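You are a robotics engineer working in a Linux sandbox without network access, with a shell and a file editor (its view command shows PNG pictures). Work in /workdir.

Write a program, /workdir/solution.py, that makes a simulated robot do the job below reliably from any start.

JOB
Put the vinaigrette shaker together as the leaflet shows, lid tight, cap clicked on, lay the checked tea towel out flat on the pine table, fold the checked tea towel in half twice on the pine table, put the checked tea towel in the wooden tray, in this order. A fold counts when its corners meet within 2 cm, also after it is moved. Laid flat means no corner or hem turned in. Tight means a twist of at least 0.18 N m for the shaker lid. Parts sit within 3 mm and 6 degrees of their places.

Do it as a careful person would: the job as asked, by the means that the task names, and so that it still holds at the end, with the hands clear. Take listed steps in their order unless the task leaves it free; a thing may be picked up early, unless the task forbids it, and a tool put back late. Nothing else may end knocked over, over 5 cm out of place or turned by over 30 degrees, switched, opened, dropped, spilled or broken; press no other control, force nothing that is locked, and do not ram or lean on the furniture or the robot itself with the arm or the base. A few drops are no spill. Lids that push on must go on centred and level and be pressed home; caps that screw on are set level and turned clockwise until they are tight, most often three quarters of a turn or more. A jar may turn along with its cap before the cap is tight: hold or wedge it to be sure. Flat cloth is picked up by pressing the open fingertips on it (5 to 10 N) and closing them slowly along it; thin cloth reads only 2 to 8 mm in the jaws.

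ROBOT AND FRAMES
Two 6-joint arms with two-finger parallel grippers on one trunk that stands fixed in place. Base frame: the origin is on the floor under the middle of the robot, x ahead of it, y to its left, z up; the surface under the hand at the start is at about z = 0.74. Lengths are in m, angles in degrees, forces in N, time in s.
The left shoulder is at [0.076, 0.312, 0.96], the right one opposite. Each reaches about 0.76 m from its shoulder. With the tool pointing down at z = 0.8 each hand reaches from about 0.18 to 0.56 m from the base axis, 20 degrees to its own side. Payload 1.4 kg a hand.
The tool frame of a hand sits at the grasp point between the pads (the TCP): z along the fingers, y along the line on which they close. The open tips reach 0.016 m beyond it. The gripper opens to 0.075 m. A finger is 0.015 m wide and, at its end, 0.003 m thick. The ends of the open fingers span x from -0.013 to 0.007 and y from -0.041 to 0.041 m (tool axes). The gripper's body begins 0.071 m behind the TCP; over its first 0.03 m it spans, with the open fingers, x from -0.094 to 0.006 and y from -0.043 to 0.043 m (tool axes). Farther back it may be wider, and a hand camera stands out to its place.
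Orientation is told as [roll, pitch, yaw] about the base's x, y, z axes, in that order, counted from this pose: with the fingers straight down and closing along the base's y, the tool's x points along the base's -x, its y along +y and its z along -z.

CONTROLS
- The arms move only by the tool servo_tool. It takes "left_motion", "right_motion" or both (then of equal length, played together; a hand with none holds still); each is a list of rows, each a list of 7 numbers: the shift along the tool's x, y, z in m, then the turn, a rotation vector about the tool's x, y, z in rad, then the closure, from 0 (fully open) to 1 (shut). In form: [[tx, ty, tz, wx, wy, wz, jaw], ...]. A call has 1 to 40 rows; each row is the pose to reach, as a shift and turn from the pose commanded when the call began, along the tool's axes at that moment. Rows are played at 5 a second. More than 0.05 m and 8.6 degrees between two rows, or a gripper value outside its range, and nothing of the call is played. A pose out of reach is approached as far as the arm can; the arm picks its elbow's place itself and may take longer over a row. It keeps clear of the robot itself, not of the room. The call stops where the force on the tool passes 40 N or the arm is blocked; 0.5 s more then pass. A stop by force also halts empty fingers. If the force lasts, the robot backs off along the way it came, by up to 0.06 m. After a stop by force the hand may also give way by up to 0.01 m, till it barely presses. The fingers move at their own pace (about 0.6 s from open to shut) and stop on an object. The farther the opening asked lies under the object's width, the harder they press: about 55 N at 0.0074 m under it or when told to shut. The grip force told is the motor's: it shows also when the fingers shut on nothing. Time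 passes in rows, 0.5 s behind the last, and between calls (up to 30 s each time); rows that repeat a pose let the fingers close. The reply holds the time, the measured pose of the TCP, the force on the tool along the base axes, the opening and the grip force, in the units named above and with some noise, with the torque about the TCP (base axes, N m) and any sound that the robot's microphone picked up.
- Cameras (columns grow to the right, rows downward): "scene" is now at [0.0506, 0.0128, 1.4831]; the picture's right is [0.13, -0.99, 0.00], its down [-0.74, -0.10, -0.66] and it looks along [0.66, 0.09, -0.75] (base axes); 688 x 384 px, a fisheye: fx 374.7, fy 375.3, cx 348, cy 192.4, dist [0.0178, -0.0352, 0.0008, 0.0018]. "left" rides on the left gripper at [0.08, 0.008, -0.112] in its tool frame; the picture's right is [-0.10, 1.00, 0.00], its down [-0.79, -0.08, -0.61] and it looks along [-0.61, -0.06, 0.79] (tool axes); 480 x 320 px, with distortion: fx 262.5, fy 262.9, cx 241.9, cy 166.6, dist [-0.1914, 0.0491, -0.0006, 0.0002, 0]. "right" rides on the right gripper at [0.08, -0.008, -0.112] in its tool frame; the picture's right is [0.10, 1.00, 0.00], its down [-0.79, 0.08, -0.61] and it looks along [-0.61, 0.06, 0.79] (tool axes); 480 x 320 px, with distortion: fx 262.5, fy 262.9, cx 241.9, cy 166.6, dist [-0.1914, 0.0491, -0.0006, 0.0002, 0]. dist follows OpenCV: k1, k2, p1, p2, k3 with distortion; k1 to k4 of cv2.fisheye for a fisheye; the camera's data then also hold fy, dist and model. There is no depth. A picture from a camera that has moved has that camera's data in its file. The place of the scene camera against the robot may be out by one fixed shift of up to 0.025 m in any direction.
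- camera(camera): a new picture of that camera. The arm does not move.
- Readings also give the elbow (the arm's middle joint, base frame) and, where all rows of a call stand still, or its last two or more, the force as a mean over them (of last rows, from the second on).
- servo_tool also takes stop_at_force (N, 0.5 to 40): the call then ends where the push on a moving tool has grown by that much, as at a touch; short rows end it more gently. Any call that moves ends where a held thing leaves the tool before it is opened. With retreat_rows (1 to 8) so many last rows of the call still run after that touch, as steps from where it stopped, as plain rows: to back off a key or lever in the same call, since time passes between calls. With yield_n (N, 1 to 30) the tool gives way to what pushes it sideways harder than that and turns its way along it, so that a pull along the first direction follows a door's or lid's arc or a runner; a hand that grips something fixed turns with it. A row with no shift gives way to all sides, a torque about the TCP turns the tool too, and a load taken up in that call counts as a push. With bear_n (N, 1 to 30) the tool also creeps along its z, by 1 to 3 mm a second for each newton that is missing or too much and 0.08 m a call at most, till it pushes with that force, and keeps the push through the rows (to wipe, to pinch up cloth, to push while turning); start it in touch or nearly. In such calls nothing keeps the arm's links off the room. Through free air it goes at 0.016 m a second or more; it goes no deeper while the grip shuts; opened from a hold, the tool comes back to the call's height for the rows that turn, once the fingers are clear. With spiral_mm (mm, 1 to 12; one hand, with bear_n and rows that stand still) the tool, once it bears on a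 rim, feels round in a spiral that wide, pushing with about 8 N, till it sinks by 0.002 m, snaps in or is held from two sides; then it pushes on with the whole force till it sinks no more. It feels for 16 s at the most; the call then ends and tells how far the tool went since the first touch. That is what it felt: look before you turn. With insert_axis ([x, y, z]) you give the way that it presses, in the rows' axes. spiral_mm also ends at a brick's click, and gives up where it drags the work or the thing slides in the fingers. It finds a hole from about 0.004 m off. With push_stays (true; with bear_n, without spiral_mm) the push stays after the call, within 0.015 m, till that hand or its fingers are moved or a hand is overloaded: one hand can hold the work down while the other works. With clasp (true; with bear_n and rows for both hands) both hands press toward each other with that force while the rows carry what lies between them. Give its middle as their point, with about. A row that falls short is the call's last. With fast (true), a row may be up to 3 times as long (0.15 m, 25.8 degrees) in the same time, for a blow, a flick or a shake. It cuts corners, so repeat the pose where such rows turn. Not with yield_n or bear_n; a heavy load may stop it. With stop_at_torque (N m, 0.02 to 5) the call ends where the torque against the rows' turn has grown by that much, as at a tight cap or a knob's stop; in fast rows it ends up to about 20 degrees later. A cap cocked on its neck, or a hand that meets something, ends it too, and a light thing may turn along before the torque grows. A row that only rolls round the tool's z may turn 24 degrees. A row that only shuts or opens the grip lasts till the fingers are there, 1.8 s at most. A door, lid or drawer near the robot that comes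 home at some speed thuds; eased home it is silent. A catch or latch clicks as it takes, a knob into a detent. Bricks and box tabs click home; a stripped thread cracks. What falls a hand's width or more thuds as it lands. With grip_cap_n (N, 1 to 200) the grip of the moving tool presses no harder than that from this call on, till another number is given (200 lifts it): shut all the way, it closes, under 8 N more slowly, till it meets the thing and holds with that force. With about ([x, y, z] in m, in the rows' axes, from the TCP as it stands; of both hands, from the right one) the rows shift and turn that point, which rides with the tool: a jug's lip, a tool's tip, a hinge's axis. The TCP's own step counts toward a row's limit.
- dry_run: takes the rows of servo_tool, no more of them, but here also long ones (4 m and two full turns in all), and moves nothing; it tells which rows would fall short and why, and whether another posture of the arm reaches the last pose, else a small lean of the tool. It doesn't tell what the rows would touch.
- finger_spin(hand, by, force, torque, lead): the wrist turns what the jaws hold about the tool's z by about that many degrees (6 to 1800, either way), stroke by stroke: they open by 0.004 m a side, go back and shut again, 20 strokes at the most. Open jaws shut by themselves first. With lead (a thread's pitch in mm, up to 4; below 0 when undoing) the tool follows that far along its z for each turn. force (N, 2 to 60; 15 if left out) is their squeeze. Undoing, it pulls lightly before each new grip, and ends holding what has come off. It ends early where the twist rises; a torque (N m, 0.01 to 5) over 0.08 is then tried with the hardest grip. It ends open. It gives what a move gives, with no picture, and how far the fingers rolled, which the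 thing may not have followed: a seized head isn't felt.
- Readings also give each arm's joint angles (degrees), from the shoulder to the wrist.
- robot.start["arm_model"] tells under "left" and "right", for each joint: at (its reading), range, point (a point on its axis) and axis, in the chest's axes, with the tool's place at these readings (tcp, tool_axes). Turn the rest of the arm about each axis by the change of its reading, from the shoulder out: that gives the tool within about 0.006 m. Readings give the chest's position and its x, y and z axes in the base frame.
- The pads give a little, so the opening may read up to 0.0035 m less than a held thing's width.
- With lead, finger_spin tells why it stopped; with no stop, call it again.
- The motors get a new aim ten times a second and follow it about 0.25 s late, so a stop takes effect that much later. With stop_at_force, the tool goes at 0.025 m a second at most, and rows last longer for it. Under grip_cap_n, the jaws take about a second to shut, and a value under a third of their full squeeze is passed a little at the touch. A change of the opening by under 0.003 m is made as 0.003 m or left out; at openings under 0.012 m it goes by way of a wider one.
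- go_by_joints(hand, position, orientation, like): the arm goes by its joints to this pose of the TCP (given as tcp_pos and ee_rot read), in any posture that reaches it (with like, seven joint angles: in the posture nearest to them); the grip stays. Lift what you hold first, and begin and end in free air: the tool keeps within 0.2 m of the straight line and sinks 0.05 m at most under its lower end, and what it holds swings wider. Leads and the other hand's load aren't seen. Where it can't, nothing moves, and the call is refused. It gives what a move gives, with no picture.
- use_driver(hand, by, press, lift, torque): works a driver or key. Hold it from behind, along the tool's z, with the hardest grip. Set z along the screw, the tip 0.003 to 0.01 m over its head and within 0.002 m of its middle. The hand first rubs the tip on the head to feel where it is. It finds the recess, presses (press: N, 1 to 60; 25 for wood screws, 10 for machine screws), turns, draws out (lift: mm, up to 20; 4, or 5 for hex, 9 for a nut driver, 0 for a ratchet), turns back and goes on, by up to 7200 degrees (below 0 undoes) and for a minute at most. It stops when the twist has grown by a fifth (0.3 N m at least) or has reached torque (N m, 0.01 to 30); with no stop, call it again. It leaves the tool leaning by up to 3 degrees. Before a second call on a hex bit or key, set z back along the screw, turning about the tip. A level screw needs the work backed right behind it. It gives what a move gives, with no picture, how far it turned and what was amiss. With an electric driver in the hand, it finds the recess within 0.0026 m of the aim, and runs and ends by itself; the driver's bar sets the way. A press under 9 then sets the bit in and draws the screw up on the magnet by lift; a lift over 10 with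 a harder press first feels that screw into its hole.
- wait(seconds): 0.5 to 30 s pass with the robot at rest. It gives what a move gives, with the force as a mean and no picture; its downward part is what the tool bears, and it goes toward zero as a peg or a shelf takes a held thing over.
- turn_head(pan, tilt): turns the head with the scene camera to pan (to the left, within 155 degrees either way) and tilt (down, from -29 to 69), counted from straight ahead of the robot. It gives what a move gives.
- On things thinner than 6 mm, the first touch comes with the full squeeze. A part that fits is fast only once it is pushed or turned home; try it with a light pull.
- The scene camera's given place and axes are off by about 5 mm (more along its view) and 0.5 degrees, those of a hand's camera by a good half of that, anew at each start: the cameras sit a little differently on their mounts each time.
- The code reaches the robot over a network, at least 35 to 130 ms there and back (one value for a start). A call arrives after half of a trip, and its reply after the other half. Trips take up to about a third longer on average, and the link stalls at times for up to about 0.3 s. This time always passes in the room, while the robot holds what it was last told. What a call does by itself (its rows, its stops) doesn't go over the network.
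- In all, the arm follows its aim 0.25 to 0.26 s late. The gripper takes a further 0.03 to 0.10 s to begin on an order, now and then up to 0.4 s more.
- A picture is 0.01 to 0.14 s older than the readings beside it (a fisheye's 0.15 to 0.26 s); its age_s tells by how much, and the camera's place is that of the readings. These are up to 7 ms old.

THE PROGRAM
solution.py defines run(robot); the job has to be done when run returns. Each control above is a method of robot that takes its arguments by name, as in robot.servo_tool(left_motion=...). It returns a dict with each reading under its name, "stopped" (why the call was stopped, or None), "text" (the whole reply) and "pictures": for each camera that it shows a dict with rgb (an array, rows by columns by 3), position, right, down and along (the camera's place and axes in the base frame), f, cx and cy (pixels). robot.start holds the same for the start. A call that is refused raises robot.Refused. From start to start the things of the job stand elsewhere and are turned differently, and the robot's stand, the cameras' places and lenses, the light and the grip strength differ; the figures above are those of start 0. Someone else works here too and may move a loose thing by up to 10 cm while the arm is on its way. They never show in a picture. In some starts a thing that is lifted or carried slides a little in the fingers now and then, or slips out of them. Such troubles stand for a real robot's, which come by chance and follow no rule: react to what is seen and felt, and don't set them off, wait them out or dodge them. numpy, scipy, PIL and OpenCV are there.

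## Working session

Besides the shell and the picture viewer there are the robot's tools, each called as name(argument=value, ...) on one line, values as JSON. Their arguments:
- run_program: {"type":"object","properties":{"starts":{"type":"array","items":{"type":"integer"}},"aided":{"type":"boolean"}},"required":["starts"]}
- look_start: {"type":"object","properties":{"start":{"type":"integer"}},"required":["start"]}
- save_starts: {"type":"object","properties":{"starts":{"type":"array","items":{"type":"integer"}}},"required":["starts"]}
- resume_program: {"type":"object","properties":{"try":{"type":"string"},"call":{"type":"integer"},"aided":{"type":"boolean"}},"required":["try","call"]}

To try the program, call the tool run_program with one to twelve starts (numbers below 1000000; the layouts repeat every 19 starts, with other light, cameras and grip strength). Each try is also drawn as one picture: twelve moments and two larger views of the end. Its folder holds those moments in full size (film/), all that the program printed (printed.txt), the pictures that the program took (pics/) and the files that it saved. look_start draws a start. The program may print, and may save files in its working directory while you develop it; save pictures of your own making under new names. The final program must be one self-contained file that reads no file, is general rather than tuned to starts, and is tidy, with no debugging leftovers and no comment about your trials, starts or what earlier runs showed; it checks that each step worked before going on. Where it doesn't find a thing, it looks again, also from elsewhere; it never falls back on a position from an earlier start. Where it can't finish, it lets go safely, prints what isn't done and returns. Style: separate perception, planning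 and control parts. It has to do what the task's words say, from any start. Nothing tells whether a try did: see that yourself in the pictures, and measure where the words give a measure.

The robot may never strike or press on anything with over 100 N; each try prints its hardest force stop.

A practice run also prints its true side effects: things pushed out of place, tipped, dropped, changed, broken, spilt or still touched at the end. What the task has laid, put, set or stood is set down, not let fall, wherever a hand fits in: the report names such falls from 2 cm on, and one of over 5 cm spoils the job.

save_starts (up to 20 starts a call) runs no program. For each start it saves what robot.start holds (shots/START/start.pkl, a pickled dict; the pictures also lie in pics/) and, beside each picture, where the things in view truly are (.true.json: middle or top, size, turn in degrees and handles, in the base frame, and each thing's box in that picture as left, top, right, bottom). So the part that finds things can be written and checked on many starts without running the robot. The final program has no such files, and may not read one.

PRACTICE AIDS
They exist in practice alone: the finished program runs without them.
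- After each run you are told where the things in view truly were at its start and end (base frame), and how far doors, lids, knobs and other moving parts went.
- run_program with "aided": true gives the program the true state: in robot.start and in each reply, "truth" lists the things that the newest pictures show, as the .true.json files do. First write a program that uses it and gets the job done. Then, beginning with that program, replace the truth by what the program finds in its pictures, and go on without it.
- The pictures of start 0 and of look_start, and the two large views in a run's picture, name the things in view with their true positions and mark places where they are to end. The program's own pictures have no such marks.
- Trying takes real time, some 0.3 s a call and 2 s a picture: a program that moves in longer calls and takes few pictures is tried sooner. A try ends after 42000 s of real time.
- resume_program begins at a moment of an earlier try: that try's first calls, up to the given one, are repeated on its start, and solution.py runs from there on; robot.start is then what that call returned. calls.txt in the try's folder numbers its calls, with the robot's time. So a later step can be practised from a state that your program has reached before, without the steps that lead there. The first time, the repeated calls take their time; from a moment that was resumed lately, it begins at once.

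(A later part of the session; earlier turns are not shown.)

```bash
cd /workdir/dev; cat > /tmp/p.py <<'E'
import faulthandler; faulthandler.dump_traceback_later(12,exit=True)
exec(open('g7.py').read())
E
PYTHONPATH=. python3 -u /tmp/p.py z4.py 137_start206 2>&1 | cut -c1-160 | head -30; sed -n '/^def plan_stations/,/^def plan_landing/p' src/32_cloth_planning.py | head -90
```

```text
Traceback (most recent call last):
  File "/tmp/p.py", line 2, in <module>
    exec(open('g7.py').read())
    ~~~~^^^^^^^^^^^^^^^^^^^^^^
  File "<string>", line 1, in <module>
  File "/workdir/dev/g6.py", line 1, in <module>
    from fake import *
  File "/workdir/dev/fake.py", line 2, in <module>
    from env import *
  File "/workdir/dev/env.py", line 4, in <module>
    from sol_dev import *
  File "/tmp/sol_dev.py", line 15, in <module>
    import cv2
ModuleNotFoundError: No module named 'cv2'
def plan_stations(arms, tracks):
    """A pose for each of {arm: [Station]}. The hands lean as far as reach and the room between them call for."""
    routes, count = {arm: [] for arm in tracks}, len(tracks)
    low, high = np.tile(Chain.LOW + 2, count), np.tile(Chain.HIGH - 2, count)
    joints = np.clip(vec(*(arm.goal for arm in tracks)), low + 0.1, high - 0.1)
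    for stations in zip(*tracks.values()):
        stations, last = dict(zip(tracks, stations)), joints
        joints = least_squares(lambda q: vec(strain(arms, dict(zip(tracks, q.reshape(-1, 6))), stations), (q - last) / 40),
                               last, bounds=(low, high), x_scale=10, ftol=1e-3, max_nfev=25).x
        for (arm, station), q in zip(stations.items(), joints.reshape(-1, 6)):
            routes[arm].append(arm.chain.true_pose(q, arm.errors))
            if norm(routes[arm][-1].to_base(TIPS) - station.point) > 0.03:
                raise Trouble(f"the {arm.name} arm does not reach {np.round(station.point, 2)}")
    return routes


def plan_carry(arms, ways):
    return plan_stations(arms, subdivided(ways))


def footing(layout, point, margin=0.008):
    """The point on the table, or on the board where that lies within a margin."""
    return at_height(point, TABLE + BOARD_HEIGHT * (layout.board.distance(point) < margin))


def plan_pinch(arms, arm, point, yaws, room, gap):
    """A pose with both fingertips level on a point, at one of the yaws, a list of (cost, yaw); or None."""
    options, point = [], footing(room.layout, point)
    for (cost, yaw), pitch in itertools.product(yaws, (0, 8, -8, 16, -16, 24, -24, 32, -32, 40, -40)):
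        pose = tips_at(point, tool_axes(yaw, pitch))
        cost += abs(pitch) / 24 + (pitch / 24) ** 2 + awkwardness(arm, pose, room, gap, sink=PRESS_DEPTH)
        if cost < math.inf:
            spare = min(arm_gap(arms, {arm: each}) for each in (pose, pose.raised(0.04)))
            options.append((cost + 8 * max(1 - spare / 0.04, 0) if spare > 0.005 else math.inf, pose))
    return best(options)


def astride(corner, facing=None):
    """The yaws at which the fingers stand on either side of a corner; by choice with the camera
    over the cloth if `facing` is true, and on the other side if it is false."""
    inward = bearing(corner.inward)
    return [(abs(turn) / 12 + 6 * (facing is not None and facing != (side == 180)), inward + side + turn)
            for side in (0, 180) for turn in (0, 15, -15, 30, -30, 45, -45)]


def first_corners(cloth):
    """Where to take a heap, in the order of how likely each place is one of the towel's own corners."""
    if not len(cloth.contour):
        return []
    corners = sorted(cloth.corners, key=lambda corner: (not corner.sound, corner.angle > 105, abs(corner.angle - 90) if corner.sound else -corner.tip[0]))
    tips = [replace(tip, inward=heading(way + 180)) for way in (0, -90, 90, 180) if (tip := cloth.tip_toward(heading(way)))]
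    lies_ahead = np.ptp(cloth.contour[:, 0]) > np.ptp(cloth.contour[:, 1])
    return [corner for corner in corners if corner.sound] + tips[:int(lies_ahead)] + corners + tips


def upper_half(cloth, left, right):
    """Which half lies on top when the towel trails toward the robot, doubled between corners at these two points.

    It is the one whose stripes show in the middle: 1 if its corner lies to the left, -1 to the right, 0 if unsure.
    """
    way = bearing(left - right)
    checks = (cloth.checks - (left + right)[:2] / 2) @ np.array([heading(way)[:2], heading(way + 90)[:2]]).T
    checks = checks[(abs(checks[:, 0]) < 0.13) & (checks[:, 1] < 0.08)]
    pairs = cKDTree(checks).query_pairs(1.3 * CHECK, output_type="ndarray")
    slants = np.angle((checks[pairs[:, 1]] - checks[pairs[:, 0]]) @ (1, 1j), deg=True) % 180
    families = [slants[abs(slants - middle) < 30] for middle in (45, 135)]
    if min(map(len, families)) < 4:
        return 0
    skew = 180 - sum(map(np.median, families))
    trace("upper", skew)  #DBG
    return int(np.sign(skew)) if abs(skew) > 4 else 0


def third_corner(cloth, held, upper):
    """The corner of the upper half when the towel is doubled between two hands at {arm: point}.

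    Returns the arm that a short hem joins to it, and the corner; None if it does not show.
    """
    options, span = [], norm(np.subtract(*held.values()))
    for corner, (arm, other) in itertools.product(cloth.corners, itertools.permutations(held)):
        if arm.side != -upper and min(span - 0.18, 0.38) < norm(corner.tip - held[other]) < 0.49 and 0.18 < norm(corner.tip - held[arm]) < 0.36:
            run = len(cloth.run_to(corner).points)
            trace("third", arm.name, round(corner.angle), corner.sound, run, near_truth(corner.tip, 0.03))  #DBG
            options.append((-run if run >= (4 if upper else 15) else math.inf, (arm, corner)))
    return best(options)


def plan_landing(arms, arm, station, onward, room):
```

```bash
cd /workdir/dev; cp /tmp/p.py g8.py; python3 -u g8.py z4.py 137_start206 2>&1 | cut -c1-160 | head -30
```

```text
Timeout (0:00:12)!
Thread 0x00007f8a41b3a780 (most recent call first):
  File "/tmp/sol_dev.py", line 174 in balls
  File "/tmp/sol_dev.py", line 1840 in strain
  File "/tmp/sol_dev.py", line 1852 in <lambda>
  File "/tmp/sol_dev.py", line 1852 in plan_stations
  File "/tmp/sol_dev.py", line 1862 in plan_carry
  File "/tmp/sol_dev.py", line 3024 in carry
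  File "/tmp/sol_dev.py", line 3184 in fling
  File "/tmp/sol_dev.py", line 3189 in show
  File "<string>", line 11 in <module>
  File "/workdir/dev/g8.py", line 2 in <module>
```

```bash
cd /workdir/dev; sed -n '/^class Station/,/^def plan_stations/p' src/32_cloth_planning.py; sed -n '/^class Chain/,/^def /p' src/10_geometry.py; sed -n '/^def arm_gap/,/^class /p;/^def ball_gaps/,/^def /p;/^def body_gaps/,/^def /p' src/30_planning.py | head -60
```

```text
class Station:
    """Where a hand that carries cloth is to have its fingertips, and its yaw.

    `lean` is the level vector, in degrees, along which it would like to point its fingers.
    """
    point: np.ndarray
    yaw: float
    lean: np.ndarray

    def toward(self, other, share):
        return Station(*(a + (b - a) * share for a, b in zip(vars(self).values(), vars(other).values())))

    @property
    def fingers(self):
        return rotation(np.cross(self.lean, UP)) @ -UP


UPRIGHT = np.zeros(3)


def station_of(arm):
    """The station of an arm's target. The yaw is counted on from the arm's outward bearing."""
    pose, out = arm.target, arm.outward(arm.target.p)
    return Station(pose.to_base(TIPS), out + wrap(yaw_of(pose) - out), lean_of(pose))


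@dataclass
class Grip:
    """How a hand took the cloth: its station, the bearing from there into the cloth, and how high the table read."""
    taken: Station
    inward: float
    sag: float

    def station(self, point, inward, lean=UPRIGHT):
        """The station at a point in which the cloth leaves the fingers as it did, but at the bearing `inward`."""
        turn = wrap(inward - self.inward)
        return Station(point + UP * self.sag, self.taken.yaw + turn, rotation(UP * turn) @ self.taken.lean + lean)


def subdivided(ways):
    """The ways, {arm: [Station]}, from where the arms are and in short steps that they take together."""
    ways = {arm: [station_of(arm)] + way for arm, way in ways.items()}
    counts = np.max([[math.ceil(max(norm(b.point - a.point) / 0.04, abs(b.yaw - a.yaw) / 15, 0.5))
                      for a, b in zip(way, way[1:])] for way in ways.values()], axis=0)
    return {arm: [a.toward(b, k / count) for a, b, count in zip(way, way[1:], counts) for k in range(1, count + 1)]
            for arm, way in ways.items()}


def strain(arms, postures, stations):
    """How much {arm: joint angles} miss {arm: Station} and crowd the robot itself, as residuals."""
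    residuals, postures = [], {arm: postures.get(arm, arm.goal) for arm in arms}
    for arm, station in stations.items():
        pose = arm.chain.true_pose(postures[arm], arm.errors)
        body, wrist = pose.to_base(BODY_CORNERS), pose.to_base(Chain.WRIST) - arm.chain.base
        residuals += [(pose.to_base(TIPS) - station.point) / 0.0002, wrap(yaw_of(pose) - station.yaw) / 2,
                      (pose.R[:, 2] - station.fingers) / 0.4,
                      np.maximum(vec(0.06, 0.035) - wrist @ heading(postures[arm][0]), 0) / (0.004, 0.0004),
                      np.maximum(10 - np.minimum(postures[arm] - Chain.LOW, Chain.HIGH - postures[arm]), 0) / 1.5,
                      np.maximum(0.012 - body_gaps(arm.chain.balls(postures[arm])), 0) / 0.002,
                      np.maximum(0.012 - np.minimum(platform_gaps(body), body[:, 2] - TABLE - TRAY_HEIGHT), 0) / 0.002]
    return vec(*residuals, np.maximum(0.036 - arm_gaps(postures), 0) / 0.004)


def plan_stations(arms, tracks):
class Chain:
    """The kinematics of one arm, with its joints' stiffness and friction."""

    LOW = np.array([-148.0, -88, 35, -88, -88, -118])
    HIGH = np.array([148.0, 118, 175, 88, 88, 118])
    AXES = np.array([[0.0, 0, 1], [0, 1, 0], [0, 1, 0], [0, 1, 0], [0, 0, 1], [1, 0, 0]])
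    LINKS = np.array([[0.02, 0, 0], [0, 0, 0.264], [0.245, 0, 0.06], [0.074, 0, 0], [0, 0, 0],
                      [0.1663, 0, -0.044]])
    ZERO = np.array([0.0, 0, 90, 0, 0, 0])
    FLANGE = np.array([[0.0, 0, 1], [0, 1, 0], [-1, 0, 0]])
    WRIST = np.array([-0.044, 0, -0.1663])
    STIFFNESS = np.radians([80.0, 75, 80, 14, 10, 10])
    HAND_BALLS = np.array([[-0.044, 0, -0.125], [-0.044, 0, -0.085], [-0.035, 0, -0.045], [-0.015, 0, -0.005],
                           [0.08, 0, -0.112]])
    RADII = vec([0.06] * 2, [0.046] * 5, [0.065] * 3, 0.035, 0.055, 0.048, 0.04, 0.025, 0.025)

    def __init__(self, side):
        self.base = vec(0.06, 0.3 * side, 0.96)

    def frames(self, q):
        """The tool's pose, and a point on each joint's axis with that axis."""
        p, R, points, axes = self.base, np.eye(3), [], []
        for axis, angle, link in zip(self.AXES, q - self.ZERO, self.LINKS):
            points.append(p)
            axes.append(R @ axis)
            R = R @ rotation(axis * angle)
            p = p + R @ link
        return Pose(p, R @ self.FLANGE), np.array(points), np.array(axes)

    def forward(self, q):
        return self.frames(q)[0]

    def balls(self, q):
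        """The centres of the balls, of RADII, that enclose forearm, wrist and hand."""
        pose, points, axes = self.frames(q)
        return np.vstack([np.linspace(points[2], points[3], 8)[:7], np.linspace(points[3], points[4], 3),
                          points[4] + 0.07 * axes[4], pose.to_base(self.HAND_BALLS)])

    def inverse(self, pose):
        """The joint angles for a pose, or None where it is too far away."""
        wrist = pose.to_base(self.WRIST) - self.base
        pan = bearing(wrist)
        local = rotation(-UP * pan) @ pose.R
        yaw = math.asin(min(max(local[1, 2], -1), 1))
        pitch = math.atan2(-local[2, 2], local[0, 2])
        hand = rotation((0, math.degrees(pitch), 0)) @ rotation(UP * math.degrees(yaw))
        rest = hand.T @ local @ self.FLANGE.T
        out = math.hypot(wrist[0], wrist[1]) - 0.02 - 0.074 * math.cos(pitch)
        up = wrist[2] + 0.074 * math.sin(pitch)
        upper, fore = 0.264, math.hypot(0.245, 0.06)
        cosine = (out * out + up * up - upper * upper - fore * fore) / (2 * upper * fore)
        if abs(cosine) > 1:
            return None
        bend = math.acos(cosine)
        shoulder = math.atan2(out, up) - math.atan2(fore * math.sin(bend), upper + fore * cosine)
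        elbow = bend + math.atan2(0.06, 0.245)
        return np.degrees([math.radians(pan), shoulder, elbow, pitch - shoulder - elbow + math.pi / 2,
                           yaw, math.atan2(rest[2, 1], rest[1, 1])])

    def true_pose(self, q, errors):
        """Where the tool is at a reading, given six joint offsets and the base's shift (mm)."""
        return self.forward(q + errors[:6] + self._sag(q)).shifted(errors[6:9] / 1000)

    def reading_for(self, pose, errors):
        q = self.inverse(pose.shifted(-errors[6:9] / 1000))
        return None if q is None else q - errors[:6] - self._sag(q - errors[:6])

    @staticmethod
    def _sag(q):
        """The wrist droops as the hand is held out."""
        return vec(0, 0, 0, 0.65 * math.sin(math.radians(q[1] + q[2] + q[3])), 0, 0)

    def margin(self, q):
        return -99.0 if q is None else min((q - self.LOW).min(), (self.HIGH - q).min())

    def deflection(self, q, force):
        """How far the joints' aims have to lead for the tool to push with this force."""
        pose, points, axes = self.frames(q)
        return np.cross(axes, pose.p - points) @ force / self.STIFFNESS

    def play(self, q):
        """How far each joint trails its aim by friction. The shoulder's grows with its load."""
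        pose, points, axes = self.frames(q)
        lever = np.cross(points[[2, 3, 5]] - points[1], -UP) @ axes[1]
        load = abs(lever @ (10.8, 7.1, 13.0))
        return vec(0.42, 0.33 + 0.11 * load, 0.88, 0.85, 0.7, 0.8)
def body_gaps(balls):
    """How much room an arm's balls have before the robot keeps them from its own platform and trunk."""
    x, y, z = balls.T
    beyond = np.array([[x - 0.181, z - 0.854], [x, abs(y) - 0.2]])
    return np.linalg.norm(np.maximum(beyond, 0), axis=1).min(0) - Chain.RADII


def arm_gaps(postures):
def arm_gaps(postures):
    """The room between the two arms at {arm: joint angles}: for each ball of one, and for the grippers' bodies."""
    these, those = (arm.chain.balls(q) for arm, q in postures.items())
    this, that = (arm.chain.forward(q) for arm, q in postures.items())
    points = that.to_local(this.to_base(SNUG_POINTS))
    beyond = [abs(points - np.mean(box, 1)) - np.ptp(box, axis=1) / 2 for box in SNUG_BOXES]
    bodies = [(norm(np.maximum(each, 0)) + np.minimum(each.max(1), 0)).min() for each in beyond]
    return vec((norm(these[:, None] - those) - Chain.RADII[:, None] - Chain.RADII).min(0), bodies)


def arm_gap(arms, poses):
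    """The least room between the two arms at {arm: Pose}; an arm that is not named stays where it is."""
    return arm_gaps({arm: arm.joints_for(poses[arm]) if arm in poses else arm.goal for arm in arms}).min()


def leant_into_reach(arm, pose, margin=5, about=None):
    """The pose, leant about its TCP or another point no more than it takes for the arm to reach it; or None."""
    side = np.cross(heading(arm.outward(pose.p)), UP)
    for lean in sorted(range(-39, 121, 3), key=abs):
        leant = pose.turned(rotation(side * lean), pose.p if about is None else about)
        if arm.margin(leant) > margin:
            return leant
    return None


def reaching(arm, point, yaw=None, lean=0.0):
    """A pose at a point, as near to this yaw and outward lean as the arm can do."""
    out = arm.outward(point)
    yaw = out if yaw is None else out + np.clip(wrap(yaw - out), -100, 100)
    pose = leant_into_reach(arm, Pose(vec(point), tool_axes(yaw, lean, out)))
    if pose is None:
        raise Trouble(f"the {arm.name} arm does not reach {np.round(point, 2)}")
    return pose


def overhead(arm, pose, height=OVERHEAD):
    """The pose, raised to a height at which the hand passes over everything."""
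    raised = Pose(at_height(pose.p, max(pose.p[2], height)), pose.R)
    return leant_into_reach(arm, raised) or reaching(arm, raised.p)


def parking(arm):
    return Pose(vec(0.2, 0.5 * arm.side, 1.0), tool_axes(40 * arm.side, 10))


def board_viewpoints(arm, board):
    """Poses, high over the parts, from which a hand's camera sees the board in varied ways."""
    x, y = board.centre
    if arm.side > 0:
        places = [(0.24, y + 0.02, 0.94, 0), (x - 0.02, y + 0.09, 0.94, -80), (0.44, y - 0.02, 0.95, -110),
                  (x - 0.02, y - 0.09, 0.94, 75), (0.26, y - 0.17, 0.97, 40), (0.40, y - 0.2, 0.96, 70)]
    else:
```

```bash
cd /workdir; ls runs | tail -3; ls runs/137_start206; sed -n '300,330p' runs/137_start206/calls.txt | cut -c1-200; sed -n '1,110p' dev/src/10_geometry.py
```

```text
137_start216
137_start217
138_start159
calls.txt
film
film.png
log.pkl
pics
printed.txt
solution.py
trace.txt
views000.pkl
views001.pkl
views002.pkl
views003.pkl
300 628.6 s servo_tool
301 630.4 s servo_tool
302 631.9 s servo_tool
303 633.8 s servo_tool
304 635.2 s servo_tool
305 637.0 s servo_tool
306 638.5 s servo_tool
307 640.1 s servo_tool
308 642.0 s servo_tool
309 644.0 s servo_tool
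310 644.9 s servo_tool
311 648.1 s servo_tool
312 648.3 s camera
313 653.0 s servo_tool
314 653.1 s camera
315 654.4 s servo_tool
316 657.4 s servo_tool
317 657.6 s camera
318 657.8 s camera
319 664.1 s servo_tool
320 664.2 s camera
321 666.5 s servo_tool
322 668.4 s servo_tool
323 669.8 s servo_tool
324 671.3 s servo_tool
325 678.7 s servo_tool
326 680.2 s servo_tool
327 680.3 s camera
328 683.0 s servo_tool
329 691.0 s servo_tool
330 698.9 s servo_tool
"""Assembles the vinaigrette shaker, then lays out, folds and puts away the tea towel.

The file has five parts: geometry, perception (pictures to things), planning (things to
poses), control (poses to calls on the robot) and the job itself. Lengths are in metres,
angles in degrees, and poses are true ones: the readings are corrected by a calibration
that the robot makes at the start.
"""
import contextlib
import functools
import itertools
import math
import re
from dataclasses import dataclass, replace

import cv2
import numpy as np
from scipy import ndimage
from scipy.optimize import least_squares
from scipy.spatial import ConvexHull, cKDTree
from scipy.spatial.transform import Rotation

TABLE = 0.74
UP = np.array([0.0, 0.0, 1.0])


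class Trouble(Exception):
    """A step of the job did not work out."""


class Dropped(Trouble):
    """What a hand held has left it."""


class Untidy(Trouble):
    """The towel lies so that it has to be laid out anew."""


class GaveUp(Exception):
    """A step has been tried for as long as makes sense."""


# ======================================================================================
# Geometry
# ======================================================================================

def vec(*parts):
    return np.hstack(parts).astype(float)


def norm(v):
    return np.linalg.norm(v, axis=-1)


def unit(v):
    return v / np.maximum(norm(v), 1e-12)[..., None]


def heading(angle):
    """The level unit vector at this angle from the base's x."""
    return vec(math.cos(math.radians(angle)), math.sin(math.radians(angle)), 0)


def bearing(v):
    return math.degrees(math.atan2(v[1], v[0]))


def wrap(angle, period=360):
    return (angle + period / 2) % period - period / 2


def angle_between(a, b):
    return math.degrees(math.acos(np.clip(unit(a) @ unit(b), -1, 1)))


def at_height(point, z):
    return vec(point[0], point[1], z)


def rotation(rotvec):
    """The matrix of a rotation vector given in degrees."""
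    return cv2.Rodrigues(np.radians(np.asarray(rotvec, float)))[0]


def rotvec_of(matrix):
    return Rotation.from_matrix(matrix).as_rotvec(degrees=True)


def rotation_between(a, b):
    return rotation(unit(np.cross(a, b)) * angle_between(a, b))


def cross2(a, b):
    return a[..., 0] * b[..., 1] - a[..., 1] * b[..., 0]


FINGERS_DOWN = np.diag([-1.0, 1.0, -1.0])


def tool_axes(yaw, lean=0.0, toward=None):
    """Fingers down, turned by yaw, then their tips leant toward a bearing (yaw if none)."""
    side = np.cross(heading(yaw if toward is None else toward), UP)
    return rotation(side * lean) @ rotation(UP * yaw) @ FINGERS_DOWN


@dataclass
class Pose:
    p: np.ndarray
    R: np.ndarray

    def shifted(self, shift):
```

```bash
cd /workdir/dev; sed -n 298,318p src/32_cloth_planning.py; grep -n "giving_way" src/*.py
```

```text
        poses = [tips_at(point, tool_axes(swing + slab.yaw - slabs[3].yaw, pitch, arm.outward(point)))
                 for slab in slabs for point in [slab.at(*spots[index], TABLE + thickness)]]
        cost = max(awkwardness(arm, pose, room, 0.008, sink=PRESS_DEPTH) for pose in poses[::3])
        options.append((cost + costs[index] + pitch / 14, poses))
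    if best(options) is None:
        raise Trouble("there is no way to slide it there")
    return arm, best(options)


def giving_way(arms, holder, other, poses):
    """The pose in which a hand keeps its fingertips where they are and leaves the other arm room for its poses."""
    stations, postures = {holder: station_of(holder)}, [other.joints_for(pose) for pose in poses]
    fit = least_squares(lambda q: vec(*(strain(arms, {holder: q, other: posture}, stations) for posture in postures)),
                        np.clip(holder.goal, Chain.LOW + 2.1, Chain.HIGH - 2.1), bounds=(Chain.LOW + 2, Chain.HIGH - 2),
                        x_scale=10, ftol=1e-3, max_nfev=40)
    return holder.chain.true_pose(fit.x, holder.errors)


def rolled(pose, angle):
    """The pose, tipped about its fingertips so that one finger comes down and the other goes up."""
    return pose.turned(rotation(unit(np.cross(pose.R[:, 1], UP)) * angle), pose.to_base(TIPS))
src/32_cloth_planning.py:307:def giving_way(arms, holder, other, poses):
src/60_towel.py:144:            self.rig.straight({holder: giving_way(self.rig.arms, holder, arm, [pose, hovering(arm, pose)])}, pace=0.012)
```

```bash
cd /workdir/dev; cat > e9.py <<'E'
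from ed import *
sub('32_cloth_planning.py','''    stations, postures = {holder: station_of(holder)}, [other.joints_for(pose) for pose in poses]
    fit = least_squares(lambda q: vec(*(strain(arms, {holder: q, other: posture}, stations) for posture in postures)),
''','''    station, postures = station_of(holder), [other.joints_for(pose) for pose in poses]
    fit = least_squares(lambda q: vec(*(vec(strain(holder, q, station), crowding({holder: q, other: each})) for each in postures)),
''')
sub('32_cloth_planning.py','def giving_way(arms, holder','def giving_way(holder')
sub('60_towel.py','giving_way(self.rig.arms, holder','giving_way(holder')
sub('32_cloth_planning.py','''        crowding = np.maximum(0.036 - arm_gaps(both), 0) / 0.004
''','')
sub('32_cloth_planning.py','for arm in stations), crowding, (joints','for arm in stations), crowding(both), (joints')
sub('32_cloth_planning.py','''def plan_postures(''','''def crowding(postures):
    """How much the arms crowd each other at {arm: joint angles}, as residuals."""
    return np.maximum(0.036 - arm_gaps(postures), 0) / 0.004


def plan_postures(''')
E
python3 e9.py; python3 build.py z4.py; time timeout 200 python3 g6.py z4.py 2>&1 | cut -c1-150 | grep -v guard | head -12 & (time timeout 200 python3 -u g7.py z4.py 137_start206 137_start208 2>&1 | cut -c1-200 | tail -30); wait
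```

```text
1 306
-1 623
[0] balance left 0 0.004
[0] balance right 0 0.004
[0] checked 0 [[358 354] [499 493]] 9 1 near [-3 491] far [6 474] z [13 7 1 5]
the corners of the first fold do not meet 300
[]
[0] both? 24 0.004 [1, 1, 3, 4]
[0] over [10 13] [-2 -2] [-3 3] drag [0 2] [[4 9] [-351 10] [-350 12]] z [4 1 1 3] max 355
[0] checked 0 [[361 358] [248 249]] 5 -6 [[4 9] [-351 2] [-350 4]] z [4 1 1 3] max 355
the second fold is askew 391
[0] corners [[0 -5] [-9 5] [-16 20] [-8 -7]] 29
137_start206 ok 798
  close left [0.277 0.069 0.829] 0.005
  close left [0.508 0.08  0.811] 0.004
  close left [0.538 0.081 0.775] 0.001
  close left [0.508 0.08  0.811] 0.004
  close left [0.538 0.081 0.775] 0.001
  close left [0.508 0.08  0.811] 0.004
  close left [0.538 0.081 0.775] 0.001
  close left [0.508 0.08  0.811] 0.004
  close left [0.537 0.082 0.758] 0.001
  close left [0.537 0.082 0.758] 0.001
  close left [0.537 0.082 0.758] 0.001
  close left [0.539 0.083 0.758] 0.001
  close left [0.286 0.073 0.825] 0.003
  close left [0.248 0.072 0.785] 0.004
  close left [0.286 0.073 0.825] 0.003
  close left [0.248 0.072 0.785] 0.004
  close left [0.286 0.073 0.825] 0.003
  close left [0.248 0.072 0.785] 0.004
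  close left [0.286 0.073 0.825] 0.003
  close left [0.246 0.073 0.773] 0.004
137_start208 ok 824
real	0m51.425s
user	0m49.208s
sys	0m0.:00s

real	1m45.605s
user	1m43.766s
sys	0m0.414s
```

```bash
cd /workdir/dev; head -20 d5.py | cut -c1-200; time timeout 60 python3 -u d5.py 2>&1 | cut -c1-160 | tail -8; python3 lint.py | head
```

```text
from fake import *
for d in [glob.glob(f'/workdir/runs/135_*{n}')[0] for n in (173,175,176,179,183,188)]:
    r=d.split('/')[-1]; rig=FakeRig(r,'insert_strainer'); layout,parts=rig.extra; n=rig.L['states']['insert_strainer'][0]
    vs=[v for v in rig.L['views'] if v.call>n]; sol_dev.TRUTH.update(vs[1].truth); t=time.time()
    p,s=fit_any_way(parts[BOTTLE],[Cues(v,layout) for v in vs[:len(close_viewpoints(rig.left,parts[BOTTLE],Room(layout,parts.values())))]],layout.board); print(r,round(s,2),verdict(p),round(time.time(
    job=object.__new__(ShakerJob); job.rig,job.arm,job.layout,job.parts,job.held=rig,rig.left,layout,parts,None; rig.view=vs[0]
    keepf={k:getattr(sol_dev,k) for k in ('fit_any_way','fit_part','fit_held','holds')}
    sol_dev.fit_any_way=sol_dev.fit_part=sol_dev.fit_held=lambda p,*a,**k:(p,1.0); sol_dev.holds=lambda *a:True
    job.slip_on=lambda pose,above: rig.straight({job.arm:pose}); job.lower=lambda pose,*a,**k: rig.straight({job.arm:pose}); job.twist=lambda r:True
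    try:
        for st in job.steps(): st()
        print('ok',rig.rows, end=' ')
        for k in (CAP,LID,STRAINER):
            keepf['fit_any_way'](standing(k,vec(0.35,0.3,0.747)),[Cues(v,layout) for v in vs[:2]],layout.board) if r.endswith('175') else 0
        vars(sol_dev).update(keepf)
        if r.endswith(('175','173')):
            for k in (CAP,LID,STRAINER,BOTTLE,SHAKER,OPEN_SHAKER):
                try: job.parts.pop(k,None); job.locate(k)
                except Trouble as e: print(e,end=';')
        s=Stower(rig,layout,job.parts.values()); h=layout.board; s.slide(replace(h,centre=h.centre+(0.03,-0.04)),h,0.007); print()
135_start173 0.68 err [ 1.5 -1.3 -1.8] t91/90 0.1   guard 0.024 5 6 0.013 [array([0.357, 0.22 , 0.899])]
ok 1398 the lid is not to be found;the shaker is not to be found;the bottle with the strainer is not to be found;
135_start175 0.65 err [ 2.4  0.7 -1. ] t92/90 0.1 ok 1456 the shaker is not to be found;the bottle with the strainer is not to be found;
135_start176 0.61 err [ 1.8 -3.6 -1.8] t92/90 0.1 
unused play {'pose'}
once ['RETR_EXTERNAL', 'CHAIN_APPROX_NONE', 'MORPH_ELLIPSE', 'BORDER_CONSTANT', 'INTER_LINEAR', 'MORPH_TOPHAT']
self once []
3704 lines; long 13
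real	1m0.020s
user	0m58.250s
sys	0m2.373s
```

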